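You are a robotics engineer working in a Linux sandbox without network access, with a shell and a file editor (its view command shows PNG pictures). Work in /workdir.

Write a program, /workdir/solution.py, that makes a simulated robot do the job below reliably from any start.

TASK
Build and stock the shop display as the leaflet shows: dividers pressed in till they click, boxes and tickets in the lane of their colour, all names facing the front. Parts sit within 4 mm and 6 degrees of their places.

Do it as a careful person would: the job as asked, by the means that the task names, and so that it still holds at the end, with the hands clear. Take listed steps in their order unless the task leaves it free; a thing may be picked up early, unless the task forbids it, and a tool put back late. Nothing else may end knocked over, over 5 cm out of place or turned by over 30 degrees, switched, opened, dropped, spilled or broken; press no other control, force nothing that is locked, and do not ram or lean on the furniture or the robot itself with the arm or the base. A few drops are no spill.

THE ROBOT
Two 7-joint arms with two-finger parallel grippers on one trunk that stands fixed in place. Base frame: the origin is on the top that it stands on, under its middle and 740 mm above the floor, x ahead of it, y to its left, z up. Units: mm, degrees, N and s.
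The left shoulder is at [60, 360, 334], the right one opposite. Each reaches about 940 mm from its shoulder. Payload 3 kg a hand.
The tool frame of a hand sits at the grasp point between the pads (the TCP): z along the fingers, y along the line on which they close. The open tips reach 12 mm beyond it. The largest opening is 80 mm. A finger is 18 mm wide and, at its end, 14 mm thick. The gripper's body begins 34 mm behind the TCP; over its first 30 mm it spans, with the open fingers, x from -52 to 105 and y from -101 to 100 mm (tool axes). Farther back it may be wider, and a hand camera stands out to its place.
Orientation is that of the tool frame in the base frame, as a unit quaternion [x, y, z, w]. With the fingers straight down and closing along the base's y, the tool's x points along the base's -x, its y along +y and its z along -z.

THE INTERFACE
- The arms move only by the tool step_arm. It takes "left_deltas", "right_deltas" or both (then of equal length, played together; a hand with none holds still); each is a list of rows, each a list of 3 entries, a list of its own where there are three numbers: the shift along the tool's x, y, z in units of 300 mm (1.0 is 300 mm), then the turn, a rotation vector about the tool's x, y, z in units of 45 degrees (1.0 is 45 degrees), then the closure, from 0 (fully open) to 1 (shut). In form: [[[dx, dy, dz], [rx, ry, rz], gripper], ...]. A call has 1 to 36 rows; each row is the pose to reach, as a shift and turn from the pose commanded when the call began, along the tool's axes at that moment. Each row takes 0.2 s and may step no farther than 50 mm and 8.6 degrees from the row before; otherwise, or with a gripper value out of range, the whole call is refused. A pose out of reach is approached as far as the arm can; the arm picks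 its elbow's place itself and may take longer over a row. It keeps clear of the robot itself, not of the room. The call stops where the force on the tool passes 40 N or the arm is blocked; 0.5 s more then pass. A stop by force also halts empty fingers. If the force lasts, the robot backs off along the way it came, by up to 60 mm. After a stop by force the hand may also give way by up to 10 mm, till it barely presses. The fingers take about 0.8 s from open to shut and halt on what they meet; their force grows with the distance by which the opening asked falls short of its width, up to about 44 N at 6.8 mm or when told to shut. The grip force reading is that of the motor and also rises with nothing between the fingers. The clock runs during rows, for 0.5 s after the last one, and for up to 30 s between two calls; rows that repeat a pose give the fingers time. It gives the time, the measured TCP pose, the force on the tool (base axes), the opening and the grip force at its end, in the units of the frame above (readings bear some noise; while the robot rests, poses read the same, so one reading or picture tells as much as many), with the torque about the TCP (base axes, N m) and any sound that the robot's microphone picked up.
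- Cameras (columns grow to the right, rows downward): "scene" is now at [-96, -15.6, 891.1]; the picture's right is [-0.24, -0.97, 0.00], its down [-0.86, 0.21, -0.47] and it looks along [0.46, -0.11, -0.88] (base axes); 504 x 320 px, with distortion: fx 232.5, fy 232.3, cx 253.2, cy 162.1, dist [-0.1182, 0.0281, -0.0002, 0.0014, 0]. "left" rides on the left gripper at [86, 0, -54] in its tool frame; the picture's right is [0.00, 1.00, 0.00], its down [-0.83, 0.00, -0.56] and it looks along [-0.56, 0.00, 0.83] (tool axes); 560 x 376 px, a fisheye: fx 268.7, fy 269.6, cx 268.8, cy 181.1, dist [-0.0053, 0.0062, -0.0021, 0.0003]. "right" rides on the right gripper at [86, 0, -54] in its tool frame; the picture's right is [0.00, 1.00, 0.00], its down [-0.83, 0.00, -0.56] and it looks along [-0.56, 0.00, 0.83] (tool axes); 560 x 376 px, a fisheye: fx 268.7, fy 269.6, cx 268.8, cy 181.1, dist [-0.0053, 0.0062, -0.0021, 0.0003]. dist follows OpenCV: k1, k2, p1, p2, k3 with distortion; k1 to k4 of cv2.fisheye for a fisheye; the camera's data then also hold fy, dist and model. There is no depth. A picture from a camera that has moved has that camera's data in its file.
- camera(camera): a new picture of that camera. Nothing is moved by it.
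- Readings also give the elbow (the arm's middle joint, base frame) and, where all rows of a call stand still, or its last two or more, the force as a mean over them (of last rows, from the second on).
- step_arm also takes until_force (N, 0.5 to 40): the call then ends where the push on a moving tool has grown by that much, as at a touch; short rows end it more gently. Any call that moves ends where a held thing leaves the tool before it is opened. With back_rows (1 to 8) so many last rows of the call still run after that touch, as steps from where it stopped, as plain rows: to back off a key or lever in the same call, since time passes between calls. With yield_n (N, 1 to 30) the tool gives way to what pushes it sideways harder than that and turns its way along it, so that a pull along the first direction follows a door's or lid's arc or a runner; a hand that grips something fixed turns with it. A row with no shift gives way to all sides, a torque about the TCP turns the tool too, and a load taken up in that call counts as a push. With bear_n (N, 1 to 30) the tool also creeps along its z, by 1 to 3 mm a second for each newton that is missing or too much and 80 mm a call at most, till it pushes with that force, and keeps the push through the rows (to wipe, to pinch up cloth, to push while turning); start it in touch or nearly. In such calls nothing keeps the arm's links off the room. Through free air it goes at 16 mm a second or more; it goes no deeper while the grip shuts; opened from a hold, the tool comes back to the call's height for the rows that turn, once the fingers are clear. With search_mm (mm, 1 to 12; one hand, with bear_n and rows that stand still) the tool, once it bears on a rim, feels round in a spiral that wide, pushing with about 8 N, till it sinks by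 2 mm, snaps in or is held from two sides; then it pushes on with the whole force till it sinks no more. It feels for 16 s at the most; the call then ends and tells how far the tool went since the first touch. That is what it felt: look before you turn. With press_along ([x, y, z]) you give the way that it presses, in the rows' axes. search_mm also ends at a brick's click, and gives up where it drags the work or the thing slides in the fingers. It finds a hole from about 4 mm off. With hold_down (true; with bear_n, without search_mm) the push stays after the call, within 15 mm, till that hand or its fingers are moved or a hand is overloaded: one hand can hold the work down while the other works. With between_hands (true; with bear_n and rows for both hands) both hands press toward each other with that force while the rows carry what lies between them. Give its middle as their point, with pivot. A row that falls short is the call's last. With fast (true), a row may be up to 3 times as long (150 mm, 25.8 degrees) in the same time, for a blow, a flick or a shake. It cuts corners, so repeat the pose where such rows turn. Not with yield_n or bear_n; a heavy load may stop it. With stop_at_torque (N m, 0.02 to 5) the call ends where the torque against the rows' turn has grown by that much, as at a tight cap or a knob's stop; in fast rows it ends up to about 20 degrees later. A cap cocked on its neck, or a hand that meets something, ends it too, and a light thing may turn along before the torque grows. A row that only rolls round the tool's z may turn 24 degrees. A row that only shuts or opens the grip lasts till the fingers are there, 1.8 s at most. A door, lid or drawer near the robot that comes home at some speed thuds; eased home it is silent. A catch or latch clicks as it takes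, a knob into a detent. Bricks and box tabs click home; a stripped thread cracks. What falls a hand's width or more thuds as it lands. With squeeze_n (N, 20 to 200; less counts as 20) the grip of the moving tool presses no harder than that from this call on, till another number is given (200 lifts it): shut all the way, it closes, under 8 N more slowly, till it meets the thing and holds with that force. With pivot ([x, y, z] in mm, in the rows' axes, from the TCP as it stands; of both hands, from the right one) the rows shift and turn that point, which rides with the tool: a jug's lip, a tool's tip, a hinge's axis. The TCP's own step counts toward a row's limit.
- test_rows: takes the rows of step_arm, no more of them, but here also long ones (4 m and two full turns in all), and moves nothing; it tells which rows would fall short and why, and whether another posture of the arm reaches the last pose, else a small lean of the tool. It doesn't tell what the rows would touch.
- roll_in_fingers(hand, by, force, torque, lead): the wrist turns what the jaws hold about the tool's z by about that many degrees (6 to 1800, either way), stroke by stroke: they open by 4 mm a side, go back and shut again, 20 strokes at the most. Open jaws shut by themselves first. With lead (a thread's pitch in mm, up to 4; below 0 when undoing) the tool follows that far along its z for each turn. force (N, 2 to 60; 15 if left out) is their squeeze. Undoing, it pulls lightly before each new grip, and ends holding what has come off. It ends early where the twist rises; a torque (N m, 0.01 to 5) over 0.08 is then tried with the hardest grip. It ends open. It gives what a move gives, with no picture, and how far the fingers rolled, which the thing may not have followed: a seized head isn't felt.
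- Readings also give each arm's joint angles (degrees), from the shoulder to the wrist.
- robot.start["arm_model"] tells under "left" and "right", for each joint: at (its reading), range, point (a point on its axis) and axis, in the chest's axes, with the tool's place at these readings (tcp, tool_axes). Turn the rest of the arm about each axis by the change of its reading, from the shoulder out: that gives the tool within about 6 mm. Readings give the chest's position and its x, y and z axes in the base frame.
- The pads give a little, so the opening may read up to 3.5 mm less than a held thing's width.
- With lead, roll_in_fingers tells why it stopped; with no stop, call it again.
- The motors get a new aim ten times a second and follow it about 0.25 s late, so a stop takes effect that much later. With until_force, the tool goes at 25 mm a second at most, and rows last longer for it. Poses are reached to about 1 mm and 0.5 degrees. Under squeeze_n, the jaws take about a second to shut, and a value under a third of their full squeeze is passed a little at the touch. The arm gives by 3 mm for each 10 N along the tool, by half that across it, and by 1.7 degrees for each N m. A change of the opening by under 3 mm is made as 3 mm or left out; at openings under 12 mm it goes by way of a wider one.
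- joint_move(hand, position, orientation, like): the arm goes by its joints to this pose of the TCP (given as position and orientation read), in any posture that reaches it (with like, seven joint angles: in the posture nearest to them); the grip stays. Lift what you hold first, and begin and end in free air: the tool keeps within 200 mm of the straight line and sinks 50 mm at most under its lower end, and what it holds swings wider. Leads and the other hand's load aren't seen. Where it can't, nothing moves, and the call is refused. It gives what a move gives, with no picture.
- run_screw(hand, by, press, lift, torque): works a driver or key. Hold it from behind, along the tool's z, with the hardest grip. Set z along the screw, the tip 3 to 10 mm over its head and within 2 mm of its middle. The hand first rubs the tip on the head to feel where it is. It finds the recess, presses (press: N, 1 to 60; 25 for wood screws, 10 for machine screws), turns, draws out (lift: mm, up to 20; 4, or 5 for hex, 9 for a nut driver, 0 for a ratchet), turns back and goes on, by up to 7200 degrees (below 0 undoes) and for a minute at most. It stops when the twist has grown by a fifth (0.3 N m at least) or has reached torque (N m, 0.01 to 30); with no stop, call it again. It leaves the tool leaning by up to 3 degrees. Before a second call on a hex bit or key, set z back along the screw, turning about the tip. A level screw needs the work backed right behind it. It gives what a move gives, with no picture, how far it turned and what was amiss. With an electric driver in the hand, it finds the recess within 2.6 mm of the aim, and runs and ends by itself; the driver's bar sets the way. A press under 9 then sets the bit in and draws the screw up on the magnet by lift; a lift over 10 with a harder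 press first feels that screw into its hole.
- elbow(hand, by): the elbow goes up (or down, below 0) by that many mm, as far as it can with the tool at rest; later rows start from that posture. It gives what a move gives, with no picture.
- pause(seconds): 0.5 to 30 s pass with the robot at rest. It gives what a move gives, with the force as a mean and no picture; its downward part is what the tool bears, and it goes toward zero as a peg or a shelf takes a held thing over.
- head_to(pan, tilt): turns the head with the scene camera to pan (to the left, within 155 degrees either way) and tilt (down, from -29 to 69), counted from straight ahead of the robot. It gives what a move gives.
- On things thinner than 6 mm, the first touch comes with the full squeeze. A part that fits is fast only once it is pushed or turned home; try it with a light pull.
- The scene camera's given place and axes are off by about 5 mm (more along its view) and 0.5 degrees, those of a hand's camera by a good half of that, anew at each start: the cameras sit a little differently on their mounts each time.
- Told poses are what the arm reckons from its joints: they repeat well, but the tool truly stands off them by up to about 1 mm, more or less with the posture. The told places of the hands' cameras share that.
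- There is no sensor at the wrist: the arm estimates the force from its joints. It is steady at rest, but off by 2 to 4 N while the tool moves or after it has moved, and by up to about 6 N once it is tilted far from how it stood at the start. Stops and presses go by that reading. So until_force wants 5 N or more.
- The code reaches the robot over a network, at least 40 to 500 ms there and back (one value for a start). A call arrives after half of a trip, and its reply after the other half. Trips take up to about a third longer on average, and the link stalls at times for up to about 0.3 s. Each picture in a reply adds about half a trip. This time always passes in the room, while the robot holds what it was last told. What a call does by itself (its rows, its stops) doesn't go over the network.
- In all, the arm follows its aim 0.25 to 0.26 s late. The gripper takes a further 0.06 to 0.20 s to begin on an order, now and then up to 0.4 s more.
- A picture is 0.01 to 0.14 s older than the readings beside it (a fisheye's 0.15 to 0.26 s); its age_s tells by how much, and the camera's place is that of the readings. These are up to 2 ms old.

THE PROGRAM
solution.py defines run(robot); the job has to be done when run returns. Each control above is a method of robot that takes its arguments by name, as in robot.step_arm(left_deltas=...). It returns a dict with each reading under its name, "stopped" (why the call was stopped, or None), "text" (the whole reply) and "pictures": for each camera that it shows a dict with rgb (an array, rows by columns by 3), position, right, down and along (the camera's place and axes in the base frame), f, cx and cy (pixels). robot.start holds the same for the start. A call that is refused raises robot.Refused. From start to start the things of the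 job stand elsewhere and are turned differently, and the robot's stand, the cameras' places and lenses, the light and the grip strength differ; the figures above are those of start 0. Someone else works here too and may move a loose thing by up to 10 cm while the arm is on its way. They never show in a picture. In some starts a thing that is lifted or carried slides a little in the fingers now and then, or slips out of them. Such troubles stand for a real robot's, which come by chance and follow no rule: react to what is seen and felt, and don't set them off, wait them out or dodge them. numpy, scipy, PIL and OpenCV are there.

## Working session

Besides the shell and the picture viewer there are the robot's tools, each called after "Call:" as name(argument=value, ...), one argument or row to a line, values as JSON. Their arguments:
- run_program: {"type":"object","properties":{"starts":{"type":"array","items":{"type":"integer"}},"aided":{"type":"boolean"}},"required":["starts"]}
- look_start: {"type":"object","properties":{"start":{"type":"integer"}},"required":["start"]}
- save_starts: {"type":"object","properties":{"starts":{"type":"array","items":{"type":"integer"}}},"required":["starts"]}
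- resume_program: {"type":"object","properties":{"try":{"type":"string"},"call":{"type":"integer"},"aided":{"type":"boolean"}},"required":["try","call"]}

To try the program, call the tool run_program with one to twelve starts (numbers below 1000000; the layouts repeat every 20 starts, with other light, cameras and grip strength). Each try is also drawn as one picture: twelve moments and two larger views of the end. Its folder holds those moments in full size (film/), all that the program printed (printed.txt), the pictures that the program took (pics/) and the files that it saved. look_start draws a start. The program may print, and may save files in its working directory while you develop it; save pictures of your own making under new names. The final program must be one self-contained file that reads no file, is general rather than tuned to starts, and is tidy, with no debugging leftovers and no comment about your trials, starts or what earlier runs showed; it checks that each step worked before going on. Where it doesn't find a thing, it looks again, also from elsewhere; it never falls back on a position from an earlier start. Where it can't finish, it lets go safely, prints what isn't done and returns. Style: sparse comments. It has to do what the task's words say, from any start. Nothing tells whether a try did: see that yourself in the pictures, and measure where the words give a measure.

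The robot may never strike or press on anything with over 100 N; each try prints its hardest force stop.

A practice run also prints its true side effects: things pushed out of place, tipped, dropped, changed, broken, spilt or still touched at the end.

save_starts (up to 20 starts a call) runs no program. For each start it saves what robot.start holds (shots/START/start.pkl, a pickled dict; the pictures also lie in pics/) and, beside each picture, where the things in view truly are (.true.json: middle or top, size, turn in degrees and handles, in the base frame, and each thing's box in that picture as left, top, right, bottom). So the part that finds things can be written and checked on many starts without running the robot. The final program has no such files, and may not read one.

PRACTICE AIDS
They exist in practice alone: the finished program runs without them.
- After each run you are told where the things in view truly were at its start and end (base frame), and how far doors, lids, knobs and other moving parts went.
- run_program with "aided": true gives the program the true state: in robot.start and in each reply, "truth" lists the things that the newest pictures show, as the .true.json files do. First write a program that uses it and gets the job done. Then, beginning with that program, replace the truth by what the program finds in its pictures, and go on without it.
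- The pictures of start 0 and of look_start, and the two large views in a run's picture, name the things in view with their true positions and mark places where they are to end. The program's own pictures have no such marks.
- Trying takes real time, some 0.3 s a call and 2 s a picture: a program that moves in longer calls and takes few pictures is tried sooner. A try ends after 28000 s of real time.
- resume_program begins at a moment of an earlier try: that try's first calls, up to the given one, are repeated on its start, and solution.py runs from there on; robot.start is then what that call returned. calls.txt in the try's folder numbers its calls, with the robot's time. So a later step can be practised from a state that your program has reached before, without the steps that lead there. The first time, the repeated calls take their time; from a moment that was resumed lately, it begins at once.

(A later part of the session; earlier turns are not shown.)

```bash
cd /workdir && sed -n 420,900p src/e_job.py; cat src/zz_dev.py; cat dev/build.sh
```

```text
    def sight(self, arm, view, target):
        """The target, corrected by where this view shows the base."""
        bench = self.bench
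        base = fit(bench.base.at(arm.base), [view], bench.things, [0.7, 0.7, 0.5, 0.1, 0.1, 0.2], 0)
        note('base', base.pose[:3, 3] - arm.base[:3, 3], rotvec(base.pose), round(base.quality, 2), round(base.seen))
        if base.seen > 120 and base.quality < 0.3:
            raise Misfit('the base has moved')
        return base.pose @ inv(bench.base.pose) @ target

    def put(self, arm, target, final):
        kind = arm.load.kind
        self.bring(arm, shifted(target, Z * HOVER[kind]))
        short, stops, snapping = 0, [], final and kind == 'divider'
        for nudge in NUDGES[kind] if final else STAND_NUDGES[kind]:
            view = self.look(arm)
            self.check_hold(arm, view, short)
            seat = self.sight(arm, view, target) @ BIAS[kind] if final else target
            short = self.lower(arm, seat @ pose((*nudge, 0)), final)
            clicked = snapping and short < 26 and self.press(arm, 22)
            stops.append(short)
            # In its holder, a divider that has slid down in the fingers stops equally high wherever it is tried.
            level = kind == 'divider' and not final and len(stops) > 2 and np.ptp(stops) < 1.5 and short < 12
            if clicked or level or short < SHORT[kind][final]:
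                break
            arm.move(shifted(arm.aim, Z * (target[2, 3] + HOVER[kind] - (arm.aim @ inv(arm.hold))[2, 3])), step=12)
        else:
            if kind == 'rail':
                arm.load.plain = 0
            raise Misfit(f'the {arm.load} does not go in')
        self.let_go(arm, seat)
        if snapping and not clicked:
            self.press_divider(arm, seat)
        if final and kind == 'ticket':
            self.straighten(arm, seat @ inv(BIAS[kind]))

    def lower(self, arm, seat, final):
        """Feels the load down, and tells how far above its seat it stops."""
        kind, tool = arm.load.kind, seat @ arm.hold
        hanging = kind == 'ticket' and final
        if hanging:
            ahead = shifted(tool, -4 * seat[:3, 0])
            arm.move(shifted(ahead, Z * HOVER[kind]))
            arm.move(shifted(ahead, Z * 9), until_force=8)
        arm.move(shifted(tool, Z * (9 if hanging else 18 if kind == 'ticket' else HOVER[kind])), touching=hanging)
        for _ in range(4):
            before = arm.tool[2, 3]
            touched = arm.move(shifted(tool, -Z * (0 if hanging else 5)), step=1.2 if kind == 'ticket' else 35,
                               until_force=6 if kind == 'ticket' else 7, touching=True)
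            short = arm.tool[2, 3] - tool[2, 3]
            note('lower', kind, touched, round(short, 1), arm.force, arm.heard)
            if short < min(SHORT[kind][final], 6) or before - arm.tool[2, 3] < 3 or 'snap' in arm.heard:
                break
        return short

    def press(self, arm, force):
        """Pushes down harder and harder until something clicks."""
        for _ in range(14):
            if 'snap' in arm.heard or 'click' in arm.heard or arm.force[2] > force:
                break
            arm.move(shifted(arm.aim, -Z * (2 if arm.force[2] < 26 else 1)), touching=True)
            note('press', arm.tool[2, 3], arm.force, arm.heard)
        return 'snap' in arm.heard or 'click' in arm.heard

    def press_divider(self, arm, seat):
        """Presses on the middle of the divider's top edge with the shut fingertips."""
        R = arm.aim[:3, :3]
        tip = fingertip(R, seat[:3, :3] @ (0.34, 0, -1))
        arm.grip(0)
        for x in (0, -8, 8):
            tool = pose(carry(seat, (x, 0, 55 + 0.34 * x)) - tip, R)
            arm.move(shifted(tool, 25 * Z))
            arm.move(shifted(tool, -3 * Z), until_force=7)
            clicked = self.press(arm, 34)
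            arm.move(arm.outward(shifted(tool, 45 * Z)), step=15)
            if clicked:
                return
        raise Trouble('the divider does not click')

    def straighten(self, arm, seat):
        """Tips a ticket that has dropped into its pocket back against the rail, with the shut fingertips."""
        R, back = seat[:3, :3] @ arm.hold[:3, :3], seat[:3, 0]
        tool = pose(carry(seat, (-0.8, 0, 26)) - fingertip(R, back), R)
        ahead = shifted(tool, -9 * back)
        arm.move(shifted(ahead, 25 * Z))
        arm.grip(0)
        arm.move(ahead, step=10)
        arm.move(tool, ahead, shifted(ahead, 40 * Z), step=4, touching=True)

    def let_go(self, arm, rest=None):
        if arm.force[2] > 4:
            arm.move(shifted(arm.aim, Z * min(arm.force[2] / 3.3 - 0.5, 8)), touching=True)
        arm.load.pose = arm.tool @ inv(arm.hold) if rest is None else rest
        gap, arm.load = 5.5 if arm.load.kind == 'ticket' else 10, None
        with suppress(Trouble):
            arm.grip(max(arm.width + gap, 14))
        arm.move(raised(arm.aim, 25), arm.outward(raised(arm.aim, 55)), step=15, touching=True)

    def slide(self, arm, target):
        """Slides the panel along its holder, upright; where a notch catches, it tries a little to one side."""
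        start = arm.load.pose
        way = (target - start)[:3, 3] * (1, 1, 0)
        end, foot = shifted(arm.aim, way), carry(start, 7 * Z)
        origin = twist(np.r_[1.5 * Z, rotvec(pose(R=self.bench.base.pose[:3, :3]) @ inv(start))], foot) @ arm.aim
        for side, yaw in ((0, 0), (2, 0), (-2, 0), (0, 1), (0, -1), (4, 0), (-4, 0), (1.5, 1.5), (-1.5, -1.5), (0, 0)):
            line = shifted(origin, side * start[:3, 0]) @ pose(R=rot(origin[2, :3] * yaw))
            done = (arm.tool - line)[:3, 3] @ unit(way)
            arm.move(shifted(line, unit(way) * max(done - 5, 0)), touching=True)
            if not arm.move(shifted(line, way), until_force=9, touching=True):
                arm.move(end, touching=True)
                return self.let_go(arm)
            note('slide caught', side, arm.tool[:3, 3])
        self.let_go(arm)
        raise Trouble('the panel does not slide')

    def confirm(self, thing, goal, views):
        """Checks that a part sits at its goal; before saying no, it looks more closely."""
        seen = expected = thing.at(goal)
        if thing.kind == 'ticket':
            if (T := self.in_pocket(thing.colour, goal)) is not None:
                seen.pose, seen.quality, thing.studied = T, 1, True
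        else:
            for searches in (1, 2):
                seen = fit(expected, views, self.bench.others(thing), looseness(expected) / 2, searches)
                note('confirm', str(thing), seen.middle - expected.middle, rotvec(seen.pose @ inv(goal)), round(seen.quality, 2), round(seen.seen), truth(seen), truth(thing.at(goal)))
                if searches == 1 and not (seen.quality > 0.35 and seen.sits_at(goal, 3)):
                    views = views + self.study(thing)
                else:
                    break
        thing.placed = seen.quality > 0.35 and seen.sits_at(goal, NEAR[thing.kind])
        thing.pose = goal if thing.placed else seen.pose
        if seen.quality < 0.35:
            self.bench.things.remove(thing)
        if not thing.placed:
            raise Misfit(f'the {thing} does not sit right')

    def advance(self, plan, kind, goal):
        """Carries out a plan; True if that puts a part in its place."""
        arm, thing = plan[-1].arm, plan[-1].thing
        self.approach(plan[0])
        if not plan[0].grip.width:
            self.sweep(plan[0])
            return False
        self.grasp(plan[0])
        plan[0].arm.origin = thing.pose if thing.upright or thing.flat else None
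        if thing.kind != kind:
            self.slide(arm, plan[0].target)
            return False
        for giving, taking in pairwise(plan):
            self.hand_over(giving, taking)
        self.put(arm, plan[-1].target, plan[-1].final)
        if plan[-1].final:
            self.confirm(thing, goal, [self.look(arm)])
            thing.placed = True
        else:
            thing.handled = False
        return plan[-1].final

    def complete(self, stage):
        """Does the steps of a stage. One that gives trouble waits till the others have made room."""
        failures, tries, doubts = Counter(), Counter(), {step: Counter() for step in stage}
        while steps := [step for step in stage if step not in self.done]:
            step = min(steps, key=lambda s: failures[s] + 2 * all(not t.upright for t in self.bench.loose(*s[:2])))
            kind, colour, place = step
            goal, plan, self.planner.doubts = self.bench.base.pose @ pose(place), [], doubts[step]
            tries[step] += 1
            if failures[step] >= 7 or tries[step] > 14:
                raise Trouble(f'too many attempts with the {Thing(kind, None, colour)} failed')
            note('STEP', step, tries[step])
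            try:
                things = self.find(kind, colour, goal)
                home = next((t for t in things if t.sits_at(goal, 4.5 if kind == 'ticket' else 3.5)
                             and kind != 'divider'), None)
                if home:
                    home.placed = True
                else:
                    plan = self.next_plan(things, goal)
                if home or self.advance(plan, kind, goal):
                    self.done.append(step)
            except Trouble as trouble:
                note('TROUBLE', trouble)
                print(f'Trouble with the {Thing(kind, None, colour)}: {trouble}.')
                failures[step] += 1 if plan else 2
                for move in plan:
                    doubts[step][move.arm, move.grip] += 1 if isinstance(trouble, Blocked) else 0.5
                with suppress(Trouble):
                    self.empty_hand()
                if isinstance(trouble, Misfit):
                    with suppress(Trouble):
                        self.track_base(self.active)
                suspects = [move.thing for move in plan] + self.bench.loose(kind, colour) + [self.bench.base]
                with suppress(Trouble):
                    self.look_around(suspects[0].middle)

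    def inspect(self):
        """Looks the display over, and strikes off the steps whose parts have been knocked out of place since."""
        bench, arm = self.bench, self.active
        views = self.tour(arm, [(bench.base.middle + 25 * Z, -arm.side * yaw, 60, 190) for yaw in (0, 90, 180)])
        for step in [step for step in self.done if step[0] in PRINT]:
            goal = bench.base.pose @ pose(step[2])
            thing = min(bench.things, key=lambda t: np.linalg.norm((t.pose - goal)[:3, 3]))
            seen = fit(thing, views, bench.others(thing), looseness(thing) / 2)
            note('inspect', str(thing), seen.middle - thing.middle, rotvec(seen.pose @ inv(goal)), round(seen.quality, 2), round(seen.seen), truth(seen))
            if seen.seen > 30 and not (seen.quality > 0.35 and seen.sits_at(goal, 4)):
                try:
                    self.confirm(thing, goal, views)
                except Misfit as trouble:
                    print(f'On inspection, {trouble}.')
                    self.done.remove(step)

    def empty_hand(self):
        """Sets down what is still held, back in its place or on a bare spot, and lifts the hand."""
        arm, thing = self.active, self.active.load
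        arm.play([arm.aim], touching=True)
        if thing and arm.holds() and arm.origin is not None:
            with suppress(Trouble):
                self.put(arm, arm.origin, False)
        if arm.load and arm.holds():
            self.set_down(arm)
        if arm.load:
            thing.pose, arm.load = arm.tool @ inv(arm.hold), None
            self.bench.things.remove(thing)
        arm.move(arm.outward(raised(arm.aim, 50)), step=15, touching=True)

    def set_down(self, arm):
        thing, bench = arm.load, self.bench
        rest = laid_flat(thing.at(pose(R=DOWN) @ inv(arm.hold) if arm.origin is None else arm.origin))
        stance = shifted(rest.pose, -rest.middle * (1, 1, 0) - Z * rest.heights[0])
        for spot in bench.spots(thing, arm.tool[:3, 3], (35, 12)):
            tool = spot @ stance @ arm.hold
            if arm.reaches(tool) and bench.hand_room(thing, tool, round(arm.width) + 10) > 0:
                with suppress(Trouble):
                    self.bring(arm, shifted(spot @ stance, 40 * Z))
                break
        if arm.holds():
            arm.move(at_height(arm.aim, 12), until_force=7, touching=True)
            self.let_go(arm)


def run(robot):
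    job = Job(robot)
    try:
        job.get_ready()
        for _ in range(3):
            for stage in STAGES:
                job.complete(stage)
            job.inspect()
            if not job.undone():
                break
    except Trouble as trouble:
        print(f'Stopped: {trouble}.')
    print(f'Not done: {", ".join(job.undone())}.' if job.undone() else 'The display is built and stocked.')
    if job.active:
        with suppress(Trouble):
            job.swing(job.active, job.active.home)

# ---- dev hook
import pickle as _pickle, traceback as _tb
np.set_printoptions(precision=2, suppress=True, linewidth=200, legacy='1.25')
_run = run
_spy = None
def note(*a):
    with open('notes.txt', 'a') as f: print(f'[{len(_spy.log) - 1}]', *a, file=f)
def truth(t):
    tr = [x for x in _spy.log[-1][2].get('truth', []) if x['name'].endswith(t.kind)]
    if not tr: return ''
    x = min(tr, key=lambda x: np.linalg.norm(t.middle - x['centre']))
    return f"<err {(t.middle - x['centre']).round(1)} yaw {(heading(t.pose) - x['yaw'] - 90 + 180) % 360 - 180:.0f} tilt {x['tilt']}>"
class _Spy:
    def __init__(s, r): s._r = r; s.start = r.start; s.Refused = r.Refused; s.log = [('start', {}, r.start)]
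    def __getattr__(s, n):
        def f(**k):
            try: out = getattr(s._r, n)(**k)
            except s.Refused as e:
                s.log.append((n, k, {'refused': str(e), 'pictures': {}})); note('REFUSED', n, str(e)[:200]); raise
            keep = {a: b for a, b in out.items() if a != 'pictures'}
            keep['pictures'] = {c: {a: (b if a != 'rgb' else cv2.imencode('.png', b)[1]) for a, b in p.items()} for c, p in out['pictures'].items()}
            s.log.append((n, k, keep))
            if out.get('stopped') and 'as much as was asked' not in out['stopped']: note('STOP', out['stopped'])
            if n == 'test_rows' and 'short' in out['text']: note('TEST', out['text'][:130])
            if 'right_elbow' in out:
                s.last = out
                if out['right_elbow'][1] < -450: note('WIDE', out['right_elbow'], out['right_joint angles'])
            return out
        return f
def run(robot):
    global _spy
    _spy = _Spy(robot)
    try: _run(_spy)
    except SystemExit: pass
    finally: _pickle.dump(_spy.log, open('log.pkl', 'wb'))
_snaps = []
_RESUME = None
_ARM = ('mount_error', 'wood', 'base', 'aim', 'asked')
def _dump(job):
    b = job.bench; f = lambda t: dict({k: v for k, v in vars(t).items() if k != 'shape'}, framed=t.shape is FRAMED_RAIL)
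    return _pickle.dumps(dict(base=f(b.base), things=[f(t) for t in b.things], holders=[f(t) for t in b.holders], fixed=[f(t) for t in b.fixed], furniture=[f(t) for t in b.furniture], bare=b.bare.astype(np.float16), touched=b.touched,
        arms=[{k: getattr(a, k) for k in _ARM} for a in job.arms], active=job.arms.index(job.active), done=job.done))
def _restore(job, s):
    s = _pickle.loads(s); b = job.bench
    def g(d):
        t = Thing(d['kind'], d['pose'], d['colour'], FRAMED_RAIL if d.get('framed') else None); vars(t).update(d); return t
    b.base = g(s['base']); b.bare = s['bare'].astype(float); b.touched = s.get('touched', set())
    for k in ('things', 'holders'): setattr(b, k, [g(d) for d in s[k]])
    b.furniture = [Thing('furniture', b.base.pose), Thing('board', b.base.pose)]
    for a, d in zip(job.arms, s['arms']): d.pop('home', 0); vars(a).update(d)
    job.active = job.arms[s['active']]; job.done = s.get('done', [])
_install, _ready, _next, _play, _bring = Job.complete, Job.get_ready, Job.next_plan, Arm.play, Job.bring
_DROPS = globals().get('_DROPS', {})
_drop = dict(left=None, n=0, rng=None, picks=None)
def _inst(job, stage):
    k = STAGES.index(stage)
    if _RESUME and k > _RESUME[2] or k > globals().get('_LAST', 99): raise SystemExit
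    try: _install(job, stage)
    except Trouble as t: note('GAVE UP', k, t); raise
def _snap(job, tag):
    _snaps.append((tag, len(_spy.log) - 1 + (_RESUME[3] if _RESUME else 0), _dump(job))); _pickle.dump(_snaps, open('snaps.pkl', 'wb'))
_find, _around = Job.find, Job.look_around
def _fnd(job, *a):
    _snap(job, len(_spy.log) - 1); return _find(job, *a)
def _arnd(job, point, *a):
    _snap(job, ('around', len(_spy.log) - 1, point)); return _around(job, point, *a)
def _nxt(job, things, goal):
    t0 = __import__('time').time(); plan = _next(job, things, goal)
    note('plan', [(str(m.thing), m.arm.name, m.grip.pose[:3, 3].round().tolist(), m.grip.width, m.target[:3, 3].round().tolist()) for m in plan], round(__import__('time').time() - t0))
    return plan
def _rdy(job):
    if _RESUME:
        _restore(job, __import__('zlib').decompress(__import__('base64').b64decode(_RESUME[1])))
        if _RESUME[4] is not None: job.look_around(np.array(_RESUME[4]))
    else: _ready(job)
def _brng(job, arm, T):
    if _drop['rng'] is None:
        _drop['rng'] = rng = np.random.default_rng(int(100 * sum(_spy.start['left_position']) + _spy.start['time']))
        _drop['picks'] = {k: rng.choice(n[0], n[1], replace=False) if isinstance(n, tuple) else rng.integers(n, size=1) for k, n in _DROPS.items()}
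    k = arm.load.kind
    if k in _drop['picks']:
        if 0 in _drop['picks'][k]: _drop['left'] = _drop['rng'].uniform(*globals().get('_SPAN', (50, 260)))
        _drop['picks'][k] -= 1
    try: _bring(job, arm, T)
    finally: _drop['left'] = None
def _ply(arm, path, **o):
    if _drop['left'] is not None and arm.load:
        p = arm.aim[:3, 3]
        for i, T in enumerate(path):
            _drop['left'] -= np.linalg.norm(T[:3, 3] - p); p = T[:3, 3]
            if _drop['left'] < 0:
                _drop['left'] = None; _play(arm, path[:i + 1], touching=True); a = arm.asked
                arm.asked = arm.width + 12; _play(arm, [arm.aim] * 4, touching=True); arm.asked = a; _play(arm, [arm.aim] * 2, touching=True)
                note('DROPPED', str(arm.load), arm.tool[:3, 3]); raise Trouble('the held thing left the tool')
    return _play(arm, path, **o)
Job.complete, Job.get_ready, Job.find, Job.look_around, Job.next_plan, Job.bring, Arm.play = _inst, _rdy, _fnd, _arnd, _nxt, _brng, _ply
#!/bin/bash
# build.sh [final|extra.py]
cd /workdir
if [ "$1" = final ]; then cat src/[a-y]_*.py | grep -v '^ *note(' > solution.py; else cat src/[a-y]_*.py $1 src/zz_dev.py > solution.py; fi
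python -m py_compile solution.py && wc -l solution.py
```

```bash
cd /workdir && cat src/b_vision.py
```

```text
class Thing:
    def __init__(self, kind, T, colour=None, shape=None):
        self.kind, self.shape, self.pose = kind, shape or SHAPES[kind], T
        self.colour = colour or kind
        self.quality = self.seen = self.evidence = self.inside = self.plain = 0.0
        self.placed = self.handled = self.studied = False

    def at(self, T):
        return Thing(self.kind, T, self.colour, self.shape)

    @property
    def middle(self):
        return carry(self.pose, self.shape.middle)

    @property
    def upright(self):
        return self.pose[2, 2] > 0.985

    @property
    def flat(self):
        return np.abs(self.pose[2, :3]).max() > 0.9995

    @property
    def heights(self):
        z = carry(self.pose, self.shape.at)[:, 2]
        return z.min(), z.max()

    def distance(self, points):
        return self.shape.distance(carry(inv(self.pose), points))

    def sits_at(self, T, within):
        return (np.linalg.norm(self.middle - self.at(T).middle) < within
                and np.linalg.norm(rotvec(self.pose @ inv(T))) < 5)

    def __str__(self):
        return self.kind if self.colour == self.kind else f'{self.colour} {self.kind}'


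# ---------------------------------------------------------------- pictures

def ramp(x, lo, hi):
    return np.clip((x - lo) / (hi - lo), 0, 1)


def sample(image, uv):
    flat = np.ascontiguousarray(uv, np.float32).reshape(-1, 2)
    padded = np.resize(flat, (len(flat) // 1024 + 1, 1024, 2))
    out = cv2.remap(image, padded, None, cv2.INTER_LINEAR)
    return out.reshape(-1, *image.shape[2:])[:len(flat)].reshape(uv.shape[:-1] + image.shape[2:])


# The lanes' colours against grey: red over green and blue over green.
TINTS = {'teal': (-1, 0), 'orange': (0.6, -0.8), 'purple': (0.5, 0.85)}


class View:
    def __init__(self, picture, arm=None):
        self.arm, self.rgb = arm, picture['rgb']
        axes = np.array([picture['right'], picture['down'], picture['along']]).T
        self.told = pose(picture['position'], Rotation.from_matrix(axes).as_matrix())
        self.focal = np.array([picture['f'], picture['fy']])
        self.centre = np.array([picture['cx'], picture['cy']])
        self.dist, self.fisheye = picture['dist'], picture['model'] == 'fisheye'
        soft = cv2.GaussianBlur(self.rgb.astype(np.float32), (0, 0), 0.7)
        self.tone = np.log(soft + 40)
        r, g, b = np.log(soft + 4).transpose(2, 0, 1)
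        self.hue = np.dstack([r - g, b - g, (r + g + b) / 3])
        self.open = np.pad(np.ones(np.subtract(r.shape, 10), np.float32), 5)
        self.maps = {}
        if arm:
            rows, columns = np.indices(r.shape)
            palm = [block(-19, 20, y, y + 20, -64, -33) for y in range(-100, 100, 20)]
            self.open *= np.hypot(columns - self.centre[0], rows - self.centre[1]) < 280
            self.open *= 1 - self.cover(palm + fingers(arm.opening, 1.0), arm.tool, 2)

    def camera(self):
        return self.told @ self.arm.mount_error if self.arm else self.told

    def lens(self, p):
        k = self.dist
        r = np.hypot(p[..., 0], p[..., 1]) + 1e-9
        if self.fisheye:
            t = np.minimum(np.arctan2(r, p[..., 2]), 1.6)
            bent = t * np.polyval([k[3], k[2], k[1], k[0], 1], t * t)
        else:
            t = r / np.maximum(p[..., 2], 1)
            bent = t * np.polyval([k[4], k[1], k[0], 1], t * t)
        return p[..., :2] * (bent / r)[..., None] * self.focal + self.centre

    def project(self, points):
        return self.lens(carry(inv(self.camera()), points))

    def cover(self, prisms, T, grow):
        mask = np.zeros(self.open.shape, np.uint8)
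        t = np.linspace(0, 1, 9)[:, None, None]
        for p in prisms:
            a, b = p.corners[np.array(p.edges)[:, :2].T]
            uv = self.project(carry(T, (a + t * (b - a)).reshape(-1, 3)))
            cv2.fillConvexPoly(mask, cv2.convexHull(np.round(uv).astype(np.int32)), 1)
        return cv2.dilate(mask, np.ones((2 * grow + 1,) * 2, np.uint8))

    def shows(self, points, others):
        seen = sample(self.open, self.project(points)) > 0.99
        for thing in others:
            back = inv(thing.pose)
            seen &= ~thing.shape.hides(carry(back, self.camera()[:3, 3]), carry(back, points))
        return seen

    def wood(self):
        if self.arm and self.arm.wood is not None:
            return self.arm.wood
        return np.median(self.hue[self.open > 0, :2], 0) + (0.18, -0.3)

    def likeness(self, colour):
        """How much each pixel looks like that colour, judged against the board's wood."""
        if colour not in self.maps:
            u, v = (self.hue[..., :2] - self.wood()).transpose(2, 0, 1)
            light = self.hue[..., 2]
            if colour == 'wood':
                like = ramp(-np.hypot(u, v), -0.16, -0.1)
            elif colour == 'header':
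                like = ramp(u, 0.3, 0.6) * ramp(v, 0.1, 0.25)
            elif colour == 'teal':
                like = ramp(-u, 0.42, 0.6)
            elif colour == 'orange':
                like = ramp(u - v, 0.25, 0.45) * ramp(-v, 0.05, 0.2)
            elif colour == 'purple':
                like = ramp(v + 0.5 * u, 0.45, 0.62) * ramp(v - u, 0.25, 0.4)
            elif colour == 'panel':
                like = ramp(u + 0.4 * v, 0.02, 0.1) * ramp(v, 0.13, 0.22) * ramp(u - v, -0.5, -0.38)
            else:
                around = cv2.morphologyEx(light, cv2.MORPH_CLOSE, np.ones((35, 35), np.uint8))
                dull = ramp(-np.hypot(u + 0.15, v - 0.3), -0.5, -0.35)
                if colour == 'rail':
                    grey = ramp(-np.hypot(u + 0.2, v - 0.37), -0.16, -0.09) * ramp(u + v, 0.07, 0.13)
                    like = np.maximum(grey, ramp(around - light, 0.3, 0.7) * dull)
                else:
                    like = (ramp(v - 0.5 * u, 0.09, 0.18) * ramp(-np.abs(u + 0.45 * v), -0.13, -0.07)
                            * ramp(light - around, -0.9, -0.6) * dull)
            self.maps[colour] = like.astype(np.float32)
        return self.maps[colour]

    def ink(self, colour, uv, seen):
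        """How far the print hides a part's own colour at these pixels."""
        if colour == 'panel':
            return sample(self.likeness('header'), uv)
        tint = sample(self.hue, uv)[:, :2] - self.wood() - (-0.2, 0.37)
        depth = tint @ unit(np.array(TINTS[colour]))
        return 1 - ramp(depth / max(np.percentile(depth[seen], 85), 0.4), 0.25, 0.85)

    def votes(self, colour, others):
        """For or against a part of that colour at each pixel; neither where a known thing accounts for it."""
        like = np.maximum(self.likeness(colour), self.likeness('header') * (colour == 'panel'))
        like = cv2.morphologyEx(like, cv2.MORPH_CLOSE, np.ones((9, 9), np.uint8))
        if colour in LANES:
            like = np.maximum(like, binary_fill_holes(like > 0.5) & (like <= 0.5))
        pro, con = like * self.open, (1 - like) * self.open
        for thing in others:
            con *= 1 - self.cover(thing.shape.prisms, thing.pose, 1)
            if thing.kind == 'base':
                lanes = {c: self.cover(lane(y), thing.pose, 2) for c, y in LANES.items()}
                plate = self.cover(BASE.prisms, thing.pose, 2) > sum(lanes.values()) * (colour == 'divider')
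                pro *= 1 - lanes.get(colour, plate | (self.cover([LABEL], thing.pose, 3) > 0))
            elif colour not in LANES or colour == thing.colour:
                pro *= 1 - self.cover(thing.shape.prisms, thing.pose, 2)
        return cv2.GaussianBlur(pro - con, (0, 0), 1.5)


class Edges:
    """The edges of a thing that a view should show, and the picture's profile across them."""

    def __init__(self, view, thing, others, reach):
        shape, T = thing.shape, thing.pose
        eye = carry(inv(T), view.camera()[:3, 3])
        facing = ((eye - shape.at) * shape.faces).sum(-1) > 0
        clipped = thing.kind == 'ticket' and abs(T[2, 0]) < 0.3 and thing.heights[0] < BOARD + 5
        k = np.flatnonzero(facing.any(0) & (carry(T, shape.at)[:, 2] > (BOARD + 13 if clipped else -np.inf)))
        k = k[view.shows(carry(T, shape.at[k]), [thing] + others)]
        self.view, self.at = view, shape.at[k]
        self.outline = (shape.convex & ~facing.all(0))[k]
        self.uv = view.project(carry(T, self.at))
        along = view.project(carry(T, self.at + shape.along[k])) - self.uv
        self.length = np.linalg.norm(along, axis=1)
        along = unit(along)
        out = view.project(carry(T, self.at + 0.3 * shape.faces[:, k].sum(0))) - self.uv
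        self.normal = along[:, ::-1] * (-1, 1)
        self.normal *= np.where((self.normal * out).sum(1) < 0, -1, 1)[:, None]
        self.steps = np.arange(-reach, reach + 0.1, 0.5)
        self.across = self.uv[:, None] + self.steps[:, None] * self.normal[:, None]
        strip = sum(sample(view.tone, self.across + s * along[:, None]) for s in (-1.5, 0, 1.5)) / 3
        self.strength = np.linalg.norm(np.gradient(strip, 0.5, axis=1), axis=2) * sample(view.open, self.across)

    def response(self, colour):
        response = self.strength / (self.strength + 0.08)
        if colour != 'base':
            like = self.view.likeness(colour)
            step = 1.5 * self.normal[:, None]
            leaving = sample(like, self.across - step) - sample(like, self.across + step)
            response = response + 0.7 * self.outline[:, None] * leaving
        return response

    def nearest(self, within):
        """The offset of the strongest edge nearby, and its weight."""
        s = self.strength
        peak = (s[:, 1:-1] >= s[:, 2:]) & (s[:, 1:-1] > s[:, :-2])
        score = peak * s[:, 1:-1] * np.exp(-0.5 * (self.steps[1:-1] / (0.6 * within)) ** 2)
        j, i = score.argmax(1) + 1, np.arange(len(s))
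        a, b, c = s[i, j - 1], s[i, j], s[i, j + 1]
        offset = self.steps[j] + np.clip(0.25 * (a - c) / (a - 2 * b + c - 1e-9), -0.5, 0.5)
        return offset, peak.any(1) * ramp(b, 0.02, 0.12) * np.minimum(self.length, 1)

    def rates(self, T, moves, camera=False):
        """Pixels that each edge shifts by, for each small move of the thing or the camera."""
        back = inv(self.view.camera())
        return np.array([((self.view.lens(carry(inv(M) @ back @ T if camera else back @ T @ M, self.at))
                           - self.uv) * self.normal).sum(1) for M in moves]).T


def best_offset(rates, response):
    rng = np.random.default_rng(0)
    best, rows = np.zeros((1, rates.shape[1])), np.arange(len(rates))
    for scale, blur in ((1.0, 4.0), (0.4, 2.5), (0.15, 1.2), (0.06, 0.7)):
        x = np.r_[best, best[rng.integers(len(best), size=1000)] + scale * rng.normal(size=(1000, best.shape[1]))]
        column = np.clip(np.round(2 * x @ rates.T).astype(int) + response.shape[1] // 2, 0, response.shape[1] - 1)
        score = gaussian_filter1d(response, blur, axis=1)[rows, column].mean(1) - 0.003 * (x ** 2).sum(1)
        best = x[np.argsort(-score)[:12]]
    return best[0]


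def fit(thing, views, others, freedom, searches=1, calibrate=None):
    """Moves a copy of the thing onto the edges in the views. Each row of freedom is a likely twist."""
    freedom = np.diag(freedom) if np.ndim(freedom) == 1 else freedom
    thing = thing.at(thing.pose)
    moves = [twist(0.1 * row) for row in freedom]
    mounting = np.diag([3, 3, 3, 0.4, 0.4, 0.4])
    drift = np.zeros(len(moves) + (6 if calibrate else 0))
    for within in [None] * searches + [2.5, 1.8, 1.3, 1.3]:
        edges = [Edges(view, thing, others, 3 if within else 28) for view in views]
        edges = [e for e in edges if len(e.at)]
        if sum(len(e.at) for e in edges) < 12:
            return thing
        rates = 10 * np.concatenate([e.rates(thing.pose, moves) for e in edges])
        if calibrate:
            rates = np.c_[rates, 10 * np.concatenate(
                [e.rates(thing.pose, [twist(0.1 * row) for row in mounting], True) for e in edges])]
        if within:
            offset, weight = np.concatenate([e.nearest(within) for e in edges], axis=1)
            x = np.zeros(len(drift))
            for _ in range(6):
                w = weight / (1 + ((offset - rates @ x) / (0.5 * within)) ** 2) ** 2
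                x = np.linalg.solve(rates.T @ (rates * w[:, None]) + np.eye(len(x)), rates.T @ (w * offset) - drift)
        else:
            every = len(rates) // 700 + 1
            x = best_offset(rates[::every], np.concatenate([e.response(thing.colour) for e in edges])[::every])
        drift += x
        thing.pose = thing.pose @ twist(x[:len(moves)] @ freedom)
        if calibrate:
            calibrate.mount_error = calibrate.mount_error @ twist(x[len(moves):] @ mounting)
    length = np.concatenate([np.minimum(e.length, 1) for e in edges])
    outline = length * np.concatenate([e.outline for e in edges])
    miss = offset - rates @ x
    # Each view may be off by a pixel or so as a whole.
    for e, k in zip(edges, np.split(np.arange(len(miss)), np.cumsum([len(e.at) for e in edges]))):
        pull = e.normal.T * weight[k] / (1 + miss[k] ** 2 / 2)
        miss[k] -= e.normal @ np.linalg.solve(pull @ e.normal + 2 * np.eye(2), pull @ miss[k]) * (len(edges) > 1)
    hit = (np.abs(miss) < 1.0) * ramp(weight / (length + 1e-9), 0, 0.3)
    thing.seen = outline.sum()
    thing.quality = hit @ outline / (thing.seen + 5)
    thing.evidence = (hit - 0.4) @ length
    if thing.kind != 'base':
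        inside = np.concatenate([sample(e.view.likeness(thing.colour), e.uv - 2 * e.normal) for e in edges])
        thing.inside = inside @ outline / (thing.seen + 1e-9)
        thing.quality *= ramp(thing.inside, 0, 0.45)
    return thing


def standing(kind, colour, views, others, lo, hi, count):
    """Upright poses on the board where the views agree on the thing's colour, and not around it."""
    shape, cell = SHAPES[kind], 2.0
    levels = shape.hi[2] * np.array([0.3, 0.6, 0.9])
    xs, ys = (np.arange(lo[k], hi[k], cell) for k in (0, 1))
    points = grid(xs, ys, BOARD + levels)
    votes, counts = 0, 0
    for view in views:
        free = view.open.copy()
        for thing in others:
            free *= 1 - view.cover(thing.shape.prisms, thing.pose, 1)
        both = sample(np.dstack([free * (2 * view.likeness(colour) - 1), free]), view.project(points))
        votes, counts = votes + both[:, 0], counts + both[:, 1]
    votes = (votes / (counts + 0.7)).reshape(len(xs), len(ys), -1).astype(np.float32)
    rest = pose(-shape.middle * (1, 1, 0))
    half = int(np.linalg.norm((shape.hi - shape.lo)[:2]) / 2 / cell) + 6
    span = cell * np.arange(-half, half + 1)
    gap = shape.distance(carry(inv(rest), grid(span, span, levels))).reshape(len(span), len(span), -1)
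    inner, rim = ramp(-gap, -1, 0.5), (gap > 4) & (gap < 10)
    kernel = (inner / inner.sum() - 0.6 * rim / rim.sum()).astype(np.float32)
    yaws = np.arange(0, 360 if kind == 'divider' else 180, 180 // (half + 4))
    scores = []
    for yaw in yaws:
        turned = cv2.warpAffine(kernel, cv2.getRotationMatrix2D((half, half), int(yaw), 1), kernel.shape[:2])
        turned = turned.reshape(kernel.shape)
        scores.append(sum(cv2.filter2D(votes[..., k], -1, turned[..., k], borderType=cv2.BORDER_REPLICATE)
                          for k in range(len(levels))))
    best, turn = np.max(scores, 0), yaws[np.argmax(scores, 0)]
    found = []
    while len(found) < count and best.max() > 0.28:
        i, j = np.unravel_index(best.argmax(), best.shape)
        found.append(Thing(kind, pose((xs[i], ys[j], BOARD), rot(Z * turn[i, j])) @ rest, colour))
        cv2.circle(best, (int(j), int(i)), 10, -1, -1)
    return found


def skin(shape, step):
    """Points on the faces of a shape's bounds, with normals as long as the area that each stands for."""
    size = shape.hi - shape.lo
    points, normals = [], []
    for (k, axis), sign in product(enumerate((X, Y, Z)), (-1, 1)):
        cells = np.where(axis, 1, np.ceil(size / step))
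        at = shape.lo + (grid(*map(np.arange, cells)) + 0.5) * size / cells
        at = at[shape.distance(at) < 3] + sign * axis * size / 2
        points += list(at - shape.middle)
        normals += [sign * axis * size.prod() / size[k] / cells.prod()] * len(at)
    return np.array(points), np.array(normals)


def tumbled(kind, colour, views, others, furniture, lo, hi, count):
    """Poses, any way up, in which the thing's outline covers most of its colour and little else."""
    shape, rng = SHAPES[kind], np.random.default_rng(0)
    at, normals = skin(shape, np.sqrt((shape.hi - shape.lo) @ np.roll(shape.hi - shape.lo, 1) / 45))
    maps = [view.votes(colour, others) for view in views]

    def score(turns, middles):
        R = turns.as_matrix().transpose(0, 2, 1)
        points = at @ R + middles[:, None]
        over = (np.abs(carry(inv(others[0].pose), points)[..., :2]) < SHAPES['board'].hi[:2]).all(-1)
        rise = np.maximum((BOARD * over - points[..., 2]).max(1), 0)
        middles[:, 2] += rise
        points[..., 2] += rise[:, None]
        return sum((np.maximum((unit(view.camera()[:3, 3] - points) * (normals @ R)).sum(-1), 0)
                    * sample(votes, view.project(points))).sum(1) for view, votes in zip(views, maps))

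    seeds = grid(np.arange(lo[0], hi[0], 5), np.arange(lo[1], hi[1], 5), np.arange(3, 100, 7))
    agreed = np.mean([sample(cv2.blur(votes, (9, 9)), view.project(seeds)) for view, votes in zip(views, maps)], 0)
    remote = seeds[:, 2] + np.linalg.norm(seeds[:, :2] - (lo + hi)[:2] / 2, axis=1)
    seeds, agreed = seeds[agreed > 0.2], (agreed / (1 + remote / 400))[agreed > 0.2]
    agreed[np.any([thing.distance(seeds) < 0 for thing in others + furniture], 0)] = 0
    found = []
    while len(found) < count and agreed.max(initial=0) > 0.12:
        seed = seeds[agreed.argmax()]
        turns = Rotation.from_quat(rng.normal(size=(3000, 4)))
        turns = Rotation.concatenate([turns[:1500], Rotation.from_rotvec(rng.uniform(0, 7, (1500, 1)) * Z)
                                      * Rotation.create_group('O')[rng.integers(24, size=1500)]])
        middles = seed + rng.normal(size=(3000, 3)) * (0.35 * shape.radius, 0.35 * shape.radius, 5)
        for keep, scale in ((80, 1), (50, 0.8), (30, 0.6), (20, 0.4), (10, 0.25), (5, 0.15)):
            best = np.resize(np.argsort(-score(turns, middles))[:keep], 1000)
            noise = scale * rng.normal(size=(2, 1000, 3)) * (np.arange(1000) >= keep)[:, None]
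            turns = Rotation.from_rotvec(8 / shape.radius * noise[0]) * turns[best]
            middles = middles[best] + 5 * noise[1]
        k = score(turns, middles).argmax()
        found.append(Thing(kind, pose(middles[k], turns[k].as_matrix()) @ pose(-shape.middle), colour))
        agreed[(found[-1].distance(seeds) < 10) | (np.linalg.norm(seeds - seed, axis=1) < 25)] = 0
    return found


STANDING = {'box': [4, 4, 0.7, 0.5, 0.5, 8], 'ticket': [3, 3, 0.5, 0.3, 0.5, 6], 'divider': [4, 3, 0.7, 2, 0.3, 3],
            'rail': [3, 5, 0.7, 0.3, 1, 2], 'panel': [4, 5, 0.7, 0.3, 3, 2]}
# What is printed on the parts: how much of each patch is inked, and where it lies.
PRINT = {'box': [(1.0, block(-14, -12, -19.5, 19.5, 23.8, 50.2)), (0.35, block(-14, -12, -18, 18, 57, 63.5)),
                 (0.9, block(12, 14, -18.5, 18.5, 4.5, 27)), (0.15, block(12, 14, -19, 19, 33, 66)),
                 (0.35, block(-2.2, 2.2, -19, 19, 71, 73))]
         + [(0.8, block(-14, -12, y - 2.5, y + 2.5, 11.4, 16.4)) for y in (-13.8, -4.6, 4.6, 13.8)],
         'ticket': [(1.0, block(-2, -1, -16, 16, 21, 34.5)), (0.3, block(-2, -1, -14, 14, 13.5, 19))],
         'panel': [(1.0, block(-3, -1, -91, 91, 112, 152))]}


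def twists_about(point, axes, sizes):
    """Shifts along and turns about three axes through a point."""
    rows = np.diag(np.asarray(sizes, float)).reshape(6, 2, 3) @ axes.T
    rows[:, 0] -= np.cross(np.radians(rows[:, 1]), point)
    return rows.reshape(6, 6)


def looseness(thing):
    """The twists by which a thing at rest may be off its supposed pose."""
    if thing.upright:
        return np.diag(STANDING[thing.kind])
    sizes = [4, 4, 0.7, 0.5, 0.5, 5] if thing.flat else [4, 4, 3, 4, 4, 5]
    return twists_about(thing.shape.middle, thing.pose[:3, :3].T, sizes)


def flips(thing):
    return [thing.pose @ twist(np.r_[0, 0, 0, v], thing.shape.middle) for v in (0 * Z, 180 * X, 180 * Z, 180 * Y)]


def laid_flat(thing, broad=False):
    """The thing as it would rest on its lowest face, or on a broad one, on the board or the table."""
    axes = thing.pose[:3, :3].T[[np.argmin(thing.shape.hi - thing.shape.lo)] if broad else ...]
    up = max(np.r_[axes, -axes], key=lambda axis: axis[2])
    thing = thing.at(twist(np.r_[0, 0, 0, unit(np.cross(up, Z)) * angle(up, Z)], thing.middle) @ thing.pose)
    low = thing.heights[0]
    return thing.at(shifted(thing.pose, Z * (BOARD * (low > BOARD / 2) - low)))


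def printed(kind, points):
    return sum(level * (Shape([patch]).distance(points) < 0) for level, patch in PRINT[kind])


def face_shift(ticket, view):
    """How far the view shows a ticket's printed face from where it should be; None if it shows none."""
    around = grid([-1.5], np.arange(-30, 31), np.arange(0, 52))
    ink = view.ink(ticket.colour, view.project(carry(ticket.pose, around)), around[:, 0] < 0)
    wanted = np.maximum(printed('ticket', around), np.abs(around[:, 1]) > 20)
    ink, wanted = (values.reshape(61, 52).astype(np.float32) for values in (ink, wanted))
    match = cv2.matchTemplate(ink, cv2.GaussianBlur(wanted[7:54, 8:38], (0, 0), 1.2), cv2.TM_CCOEFF_NORMED)
    y, z = np.unravel_index(match.argmax(), match.shape)
    return (0, y - 7, z - 8) if match.max() > 0.58 else None


def read_print(thing, views, others):
    """Turns a symmetric thing the way its print shows; also tells how plain that is, from 0 to 1."""
    shape, step = thing.shape, thing.shape.radius / 40
    at, normals = skin(shape, step)
    inner = ((np.abs(at) < shape.hi - shape.middle - 2) | (normals != 0)).all(1)
    at, normals = carry(thing.pose, at[inner] + shape.middle), unit(normals[inner]) @ thing.pose[:3, :3].T
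    weight, ink = 1e-9, 0
    for view in views:
        sight = view.camera()[:3, 3] - at
        w = (ramp((unit(sight) * normals).sum(1), 0.15, 0.6) * ramp(step / np.linalg.norm(sight, axis=1), 0.001, 0.006)
             * view.shows(at, others) * (at[:, 2] > BOARD + 13 * thing.upright))
        if w.any():
            weight, ink = weight + w, ink + w * view.ink(thing.colour, view.project(at), w > 0)
    poses = flips(thing)
    if thing.kind == 'ticket':
        poses += flips(thing.at(thing.pose @ twist(np.r_[0, 0, 0, 90 * X], shape.middle)))
    prints = np.array([printed(thing.kind, carry(inv(T), at)) for T in poses])
    misfit = (np.minimum(weight, 1) * (prints - ink / weight) ** 2).sum(1) - 25 * np.array([T[2, 2] for T in poses])
    best = misfit.argmin()
    difference = (np.minimum(weight, 1) * (prints - prints[best]) ** 2).sum(1)
    rivals = [k for k, T in enumerate(poses) if k != best and (T[2, 2] > 0.9 or poses[best][2, 2] < 0.9)]
    thing.pose = poses[best]
    return ((misfit - misfit[best]) / (difference + 60))[rivals].min()


def settle(guess, views, others):
    """Fits a thing from a rough pose, whichever way round; plain tells how sure that is."""
    kind, handled = guess.kind, guess.handled
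    if guess.upright and abs(guess.pose[2, 3] - BOARD) < 7:
        guess = laid_flat(guess)
    ways = [guess.pose] if kind in PRINT else flips(guess)[::2 if guess.upright else 1]
    fits = [fit(Thing(kind, T, guess.colour), views, others, looseness(guess), 2) for T in ways]
    if kind == 'rail' and guess.upright:
        framed = (fit(Thing(kind, T, shape=FRAMED_RAIL), views, others, looseness(guess), 2) for T in ways)
        fits = [b if b.evidence > a.evidence and abs(skew(b.pose, others[0].pose)) < 2 else a
                for a, b in zip(fits, framed)]
    best, *rest = sorted(fits, key=lambda t: -t.evidence)
    if kind == 'ticket' and guess.upright and handled:
        leaning = max((fit(best.at(best.pose @ twist(np.r_[0, 0, 0, lean * Y], 25 * Z)), views, others, looseness(best))
                       for lean in (8, -8)), key=lambda t: t.evidence)
        best = leaning if leaning.evidence > 1.15 * best.evidence else best
    flat = laid_flat(best)
    on_edge = kind == 'ticket' and np.abs(best.pose[2, 1:3]).max() > 0.96
    if (not guess.upright and np.linalg.norm(flat.middle - best.middle) < 5
            and (on_edge or np.abs(best.pose[2, :3]).max() > 0.99)):
        flat = fit(flat, views, others, looseness(flat) / 2)
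        best = flat if on_edge or flat.evidence > 0.85 * best.evidence else best
    if rest:
        best.plain = (best.evidence - rest[0].evidence) / max(best.evidence, 60) * (best.evidence > 0)
    return best


def sift(found, others, furniture, count):
    """The best fits that rest on something, are clear of other things, and are no pictures on the leaflet."""
    kept = []
    for thing in sorted(found, key=lambda t: -t.quality - 0.12 * t.upright):
        edges = carry(thing.pose, thing.shape.at)
        core = (edges + thing.middle) / 2
        if (thing.quality > (0.4 if thing.kind == 'ticket' and thing.upright else 0.5)
                and (edges[:, 2].min() < BOARD + 20 or any(other.distance(edges).min() < 8 for other in others))
                and all((other.distance(core) < 0).mean() < 0.05 for other in others + kept)
                and all(np.median(other.distance(core)) > 9 for other in furniture)):
            kept.append(thing)
    return kept[:count]


def detect(kind, colour, views, others, furniture, lo, hi, count):
    found = [settle(guess, views, others) for guess in standing(kind, colour, views, others, lo, hi, count + 3)]
    sure = [thing for thing in sift(found, others, furniture, count) if thing.quality > 0.75]
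    if len(sure) < count:
        found += [settle(guess, views, others + sure)
                  for guess in tumbled(kind, colour, views, others + sure, furniture, lo, hi, count - len(sure) + 3)]
    return sift(found, others, furniture, count)


def spot_base(view):
    """The base's rough pose, from its three coloured lanes."""
    places = grid(np.arange(150, 600, 4), np.arange(-350, 350, 4), [BOARD])
    best = (0.6, None)
    for yaw in range(-45, 46, 5):
        R = rot(Z * yaw)
        shares = []
        for colour, lane in LANES.items():
            tops = np.array([(x, lane + y, 21 if x < -6 else 44) for x in (-35, -20, 5, 20, 35) for y in (-18, 0, 18)])
            shares.append(sample(view.likeness(colour), view.project(places[:, None] + tops @ R.T)).mean(1))
        score = np.mean(shares, 0) * (np.min(shares, 0) > 0.4) - abs(yaw) / 1000
        if score.max() > best[0]:
            best = score.max(), pose(places[score > score.max() - 0.03].mean(0), R)
    return best[1]
```

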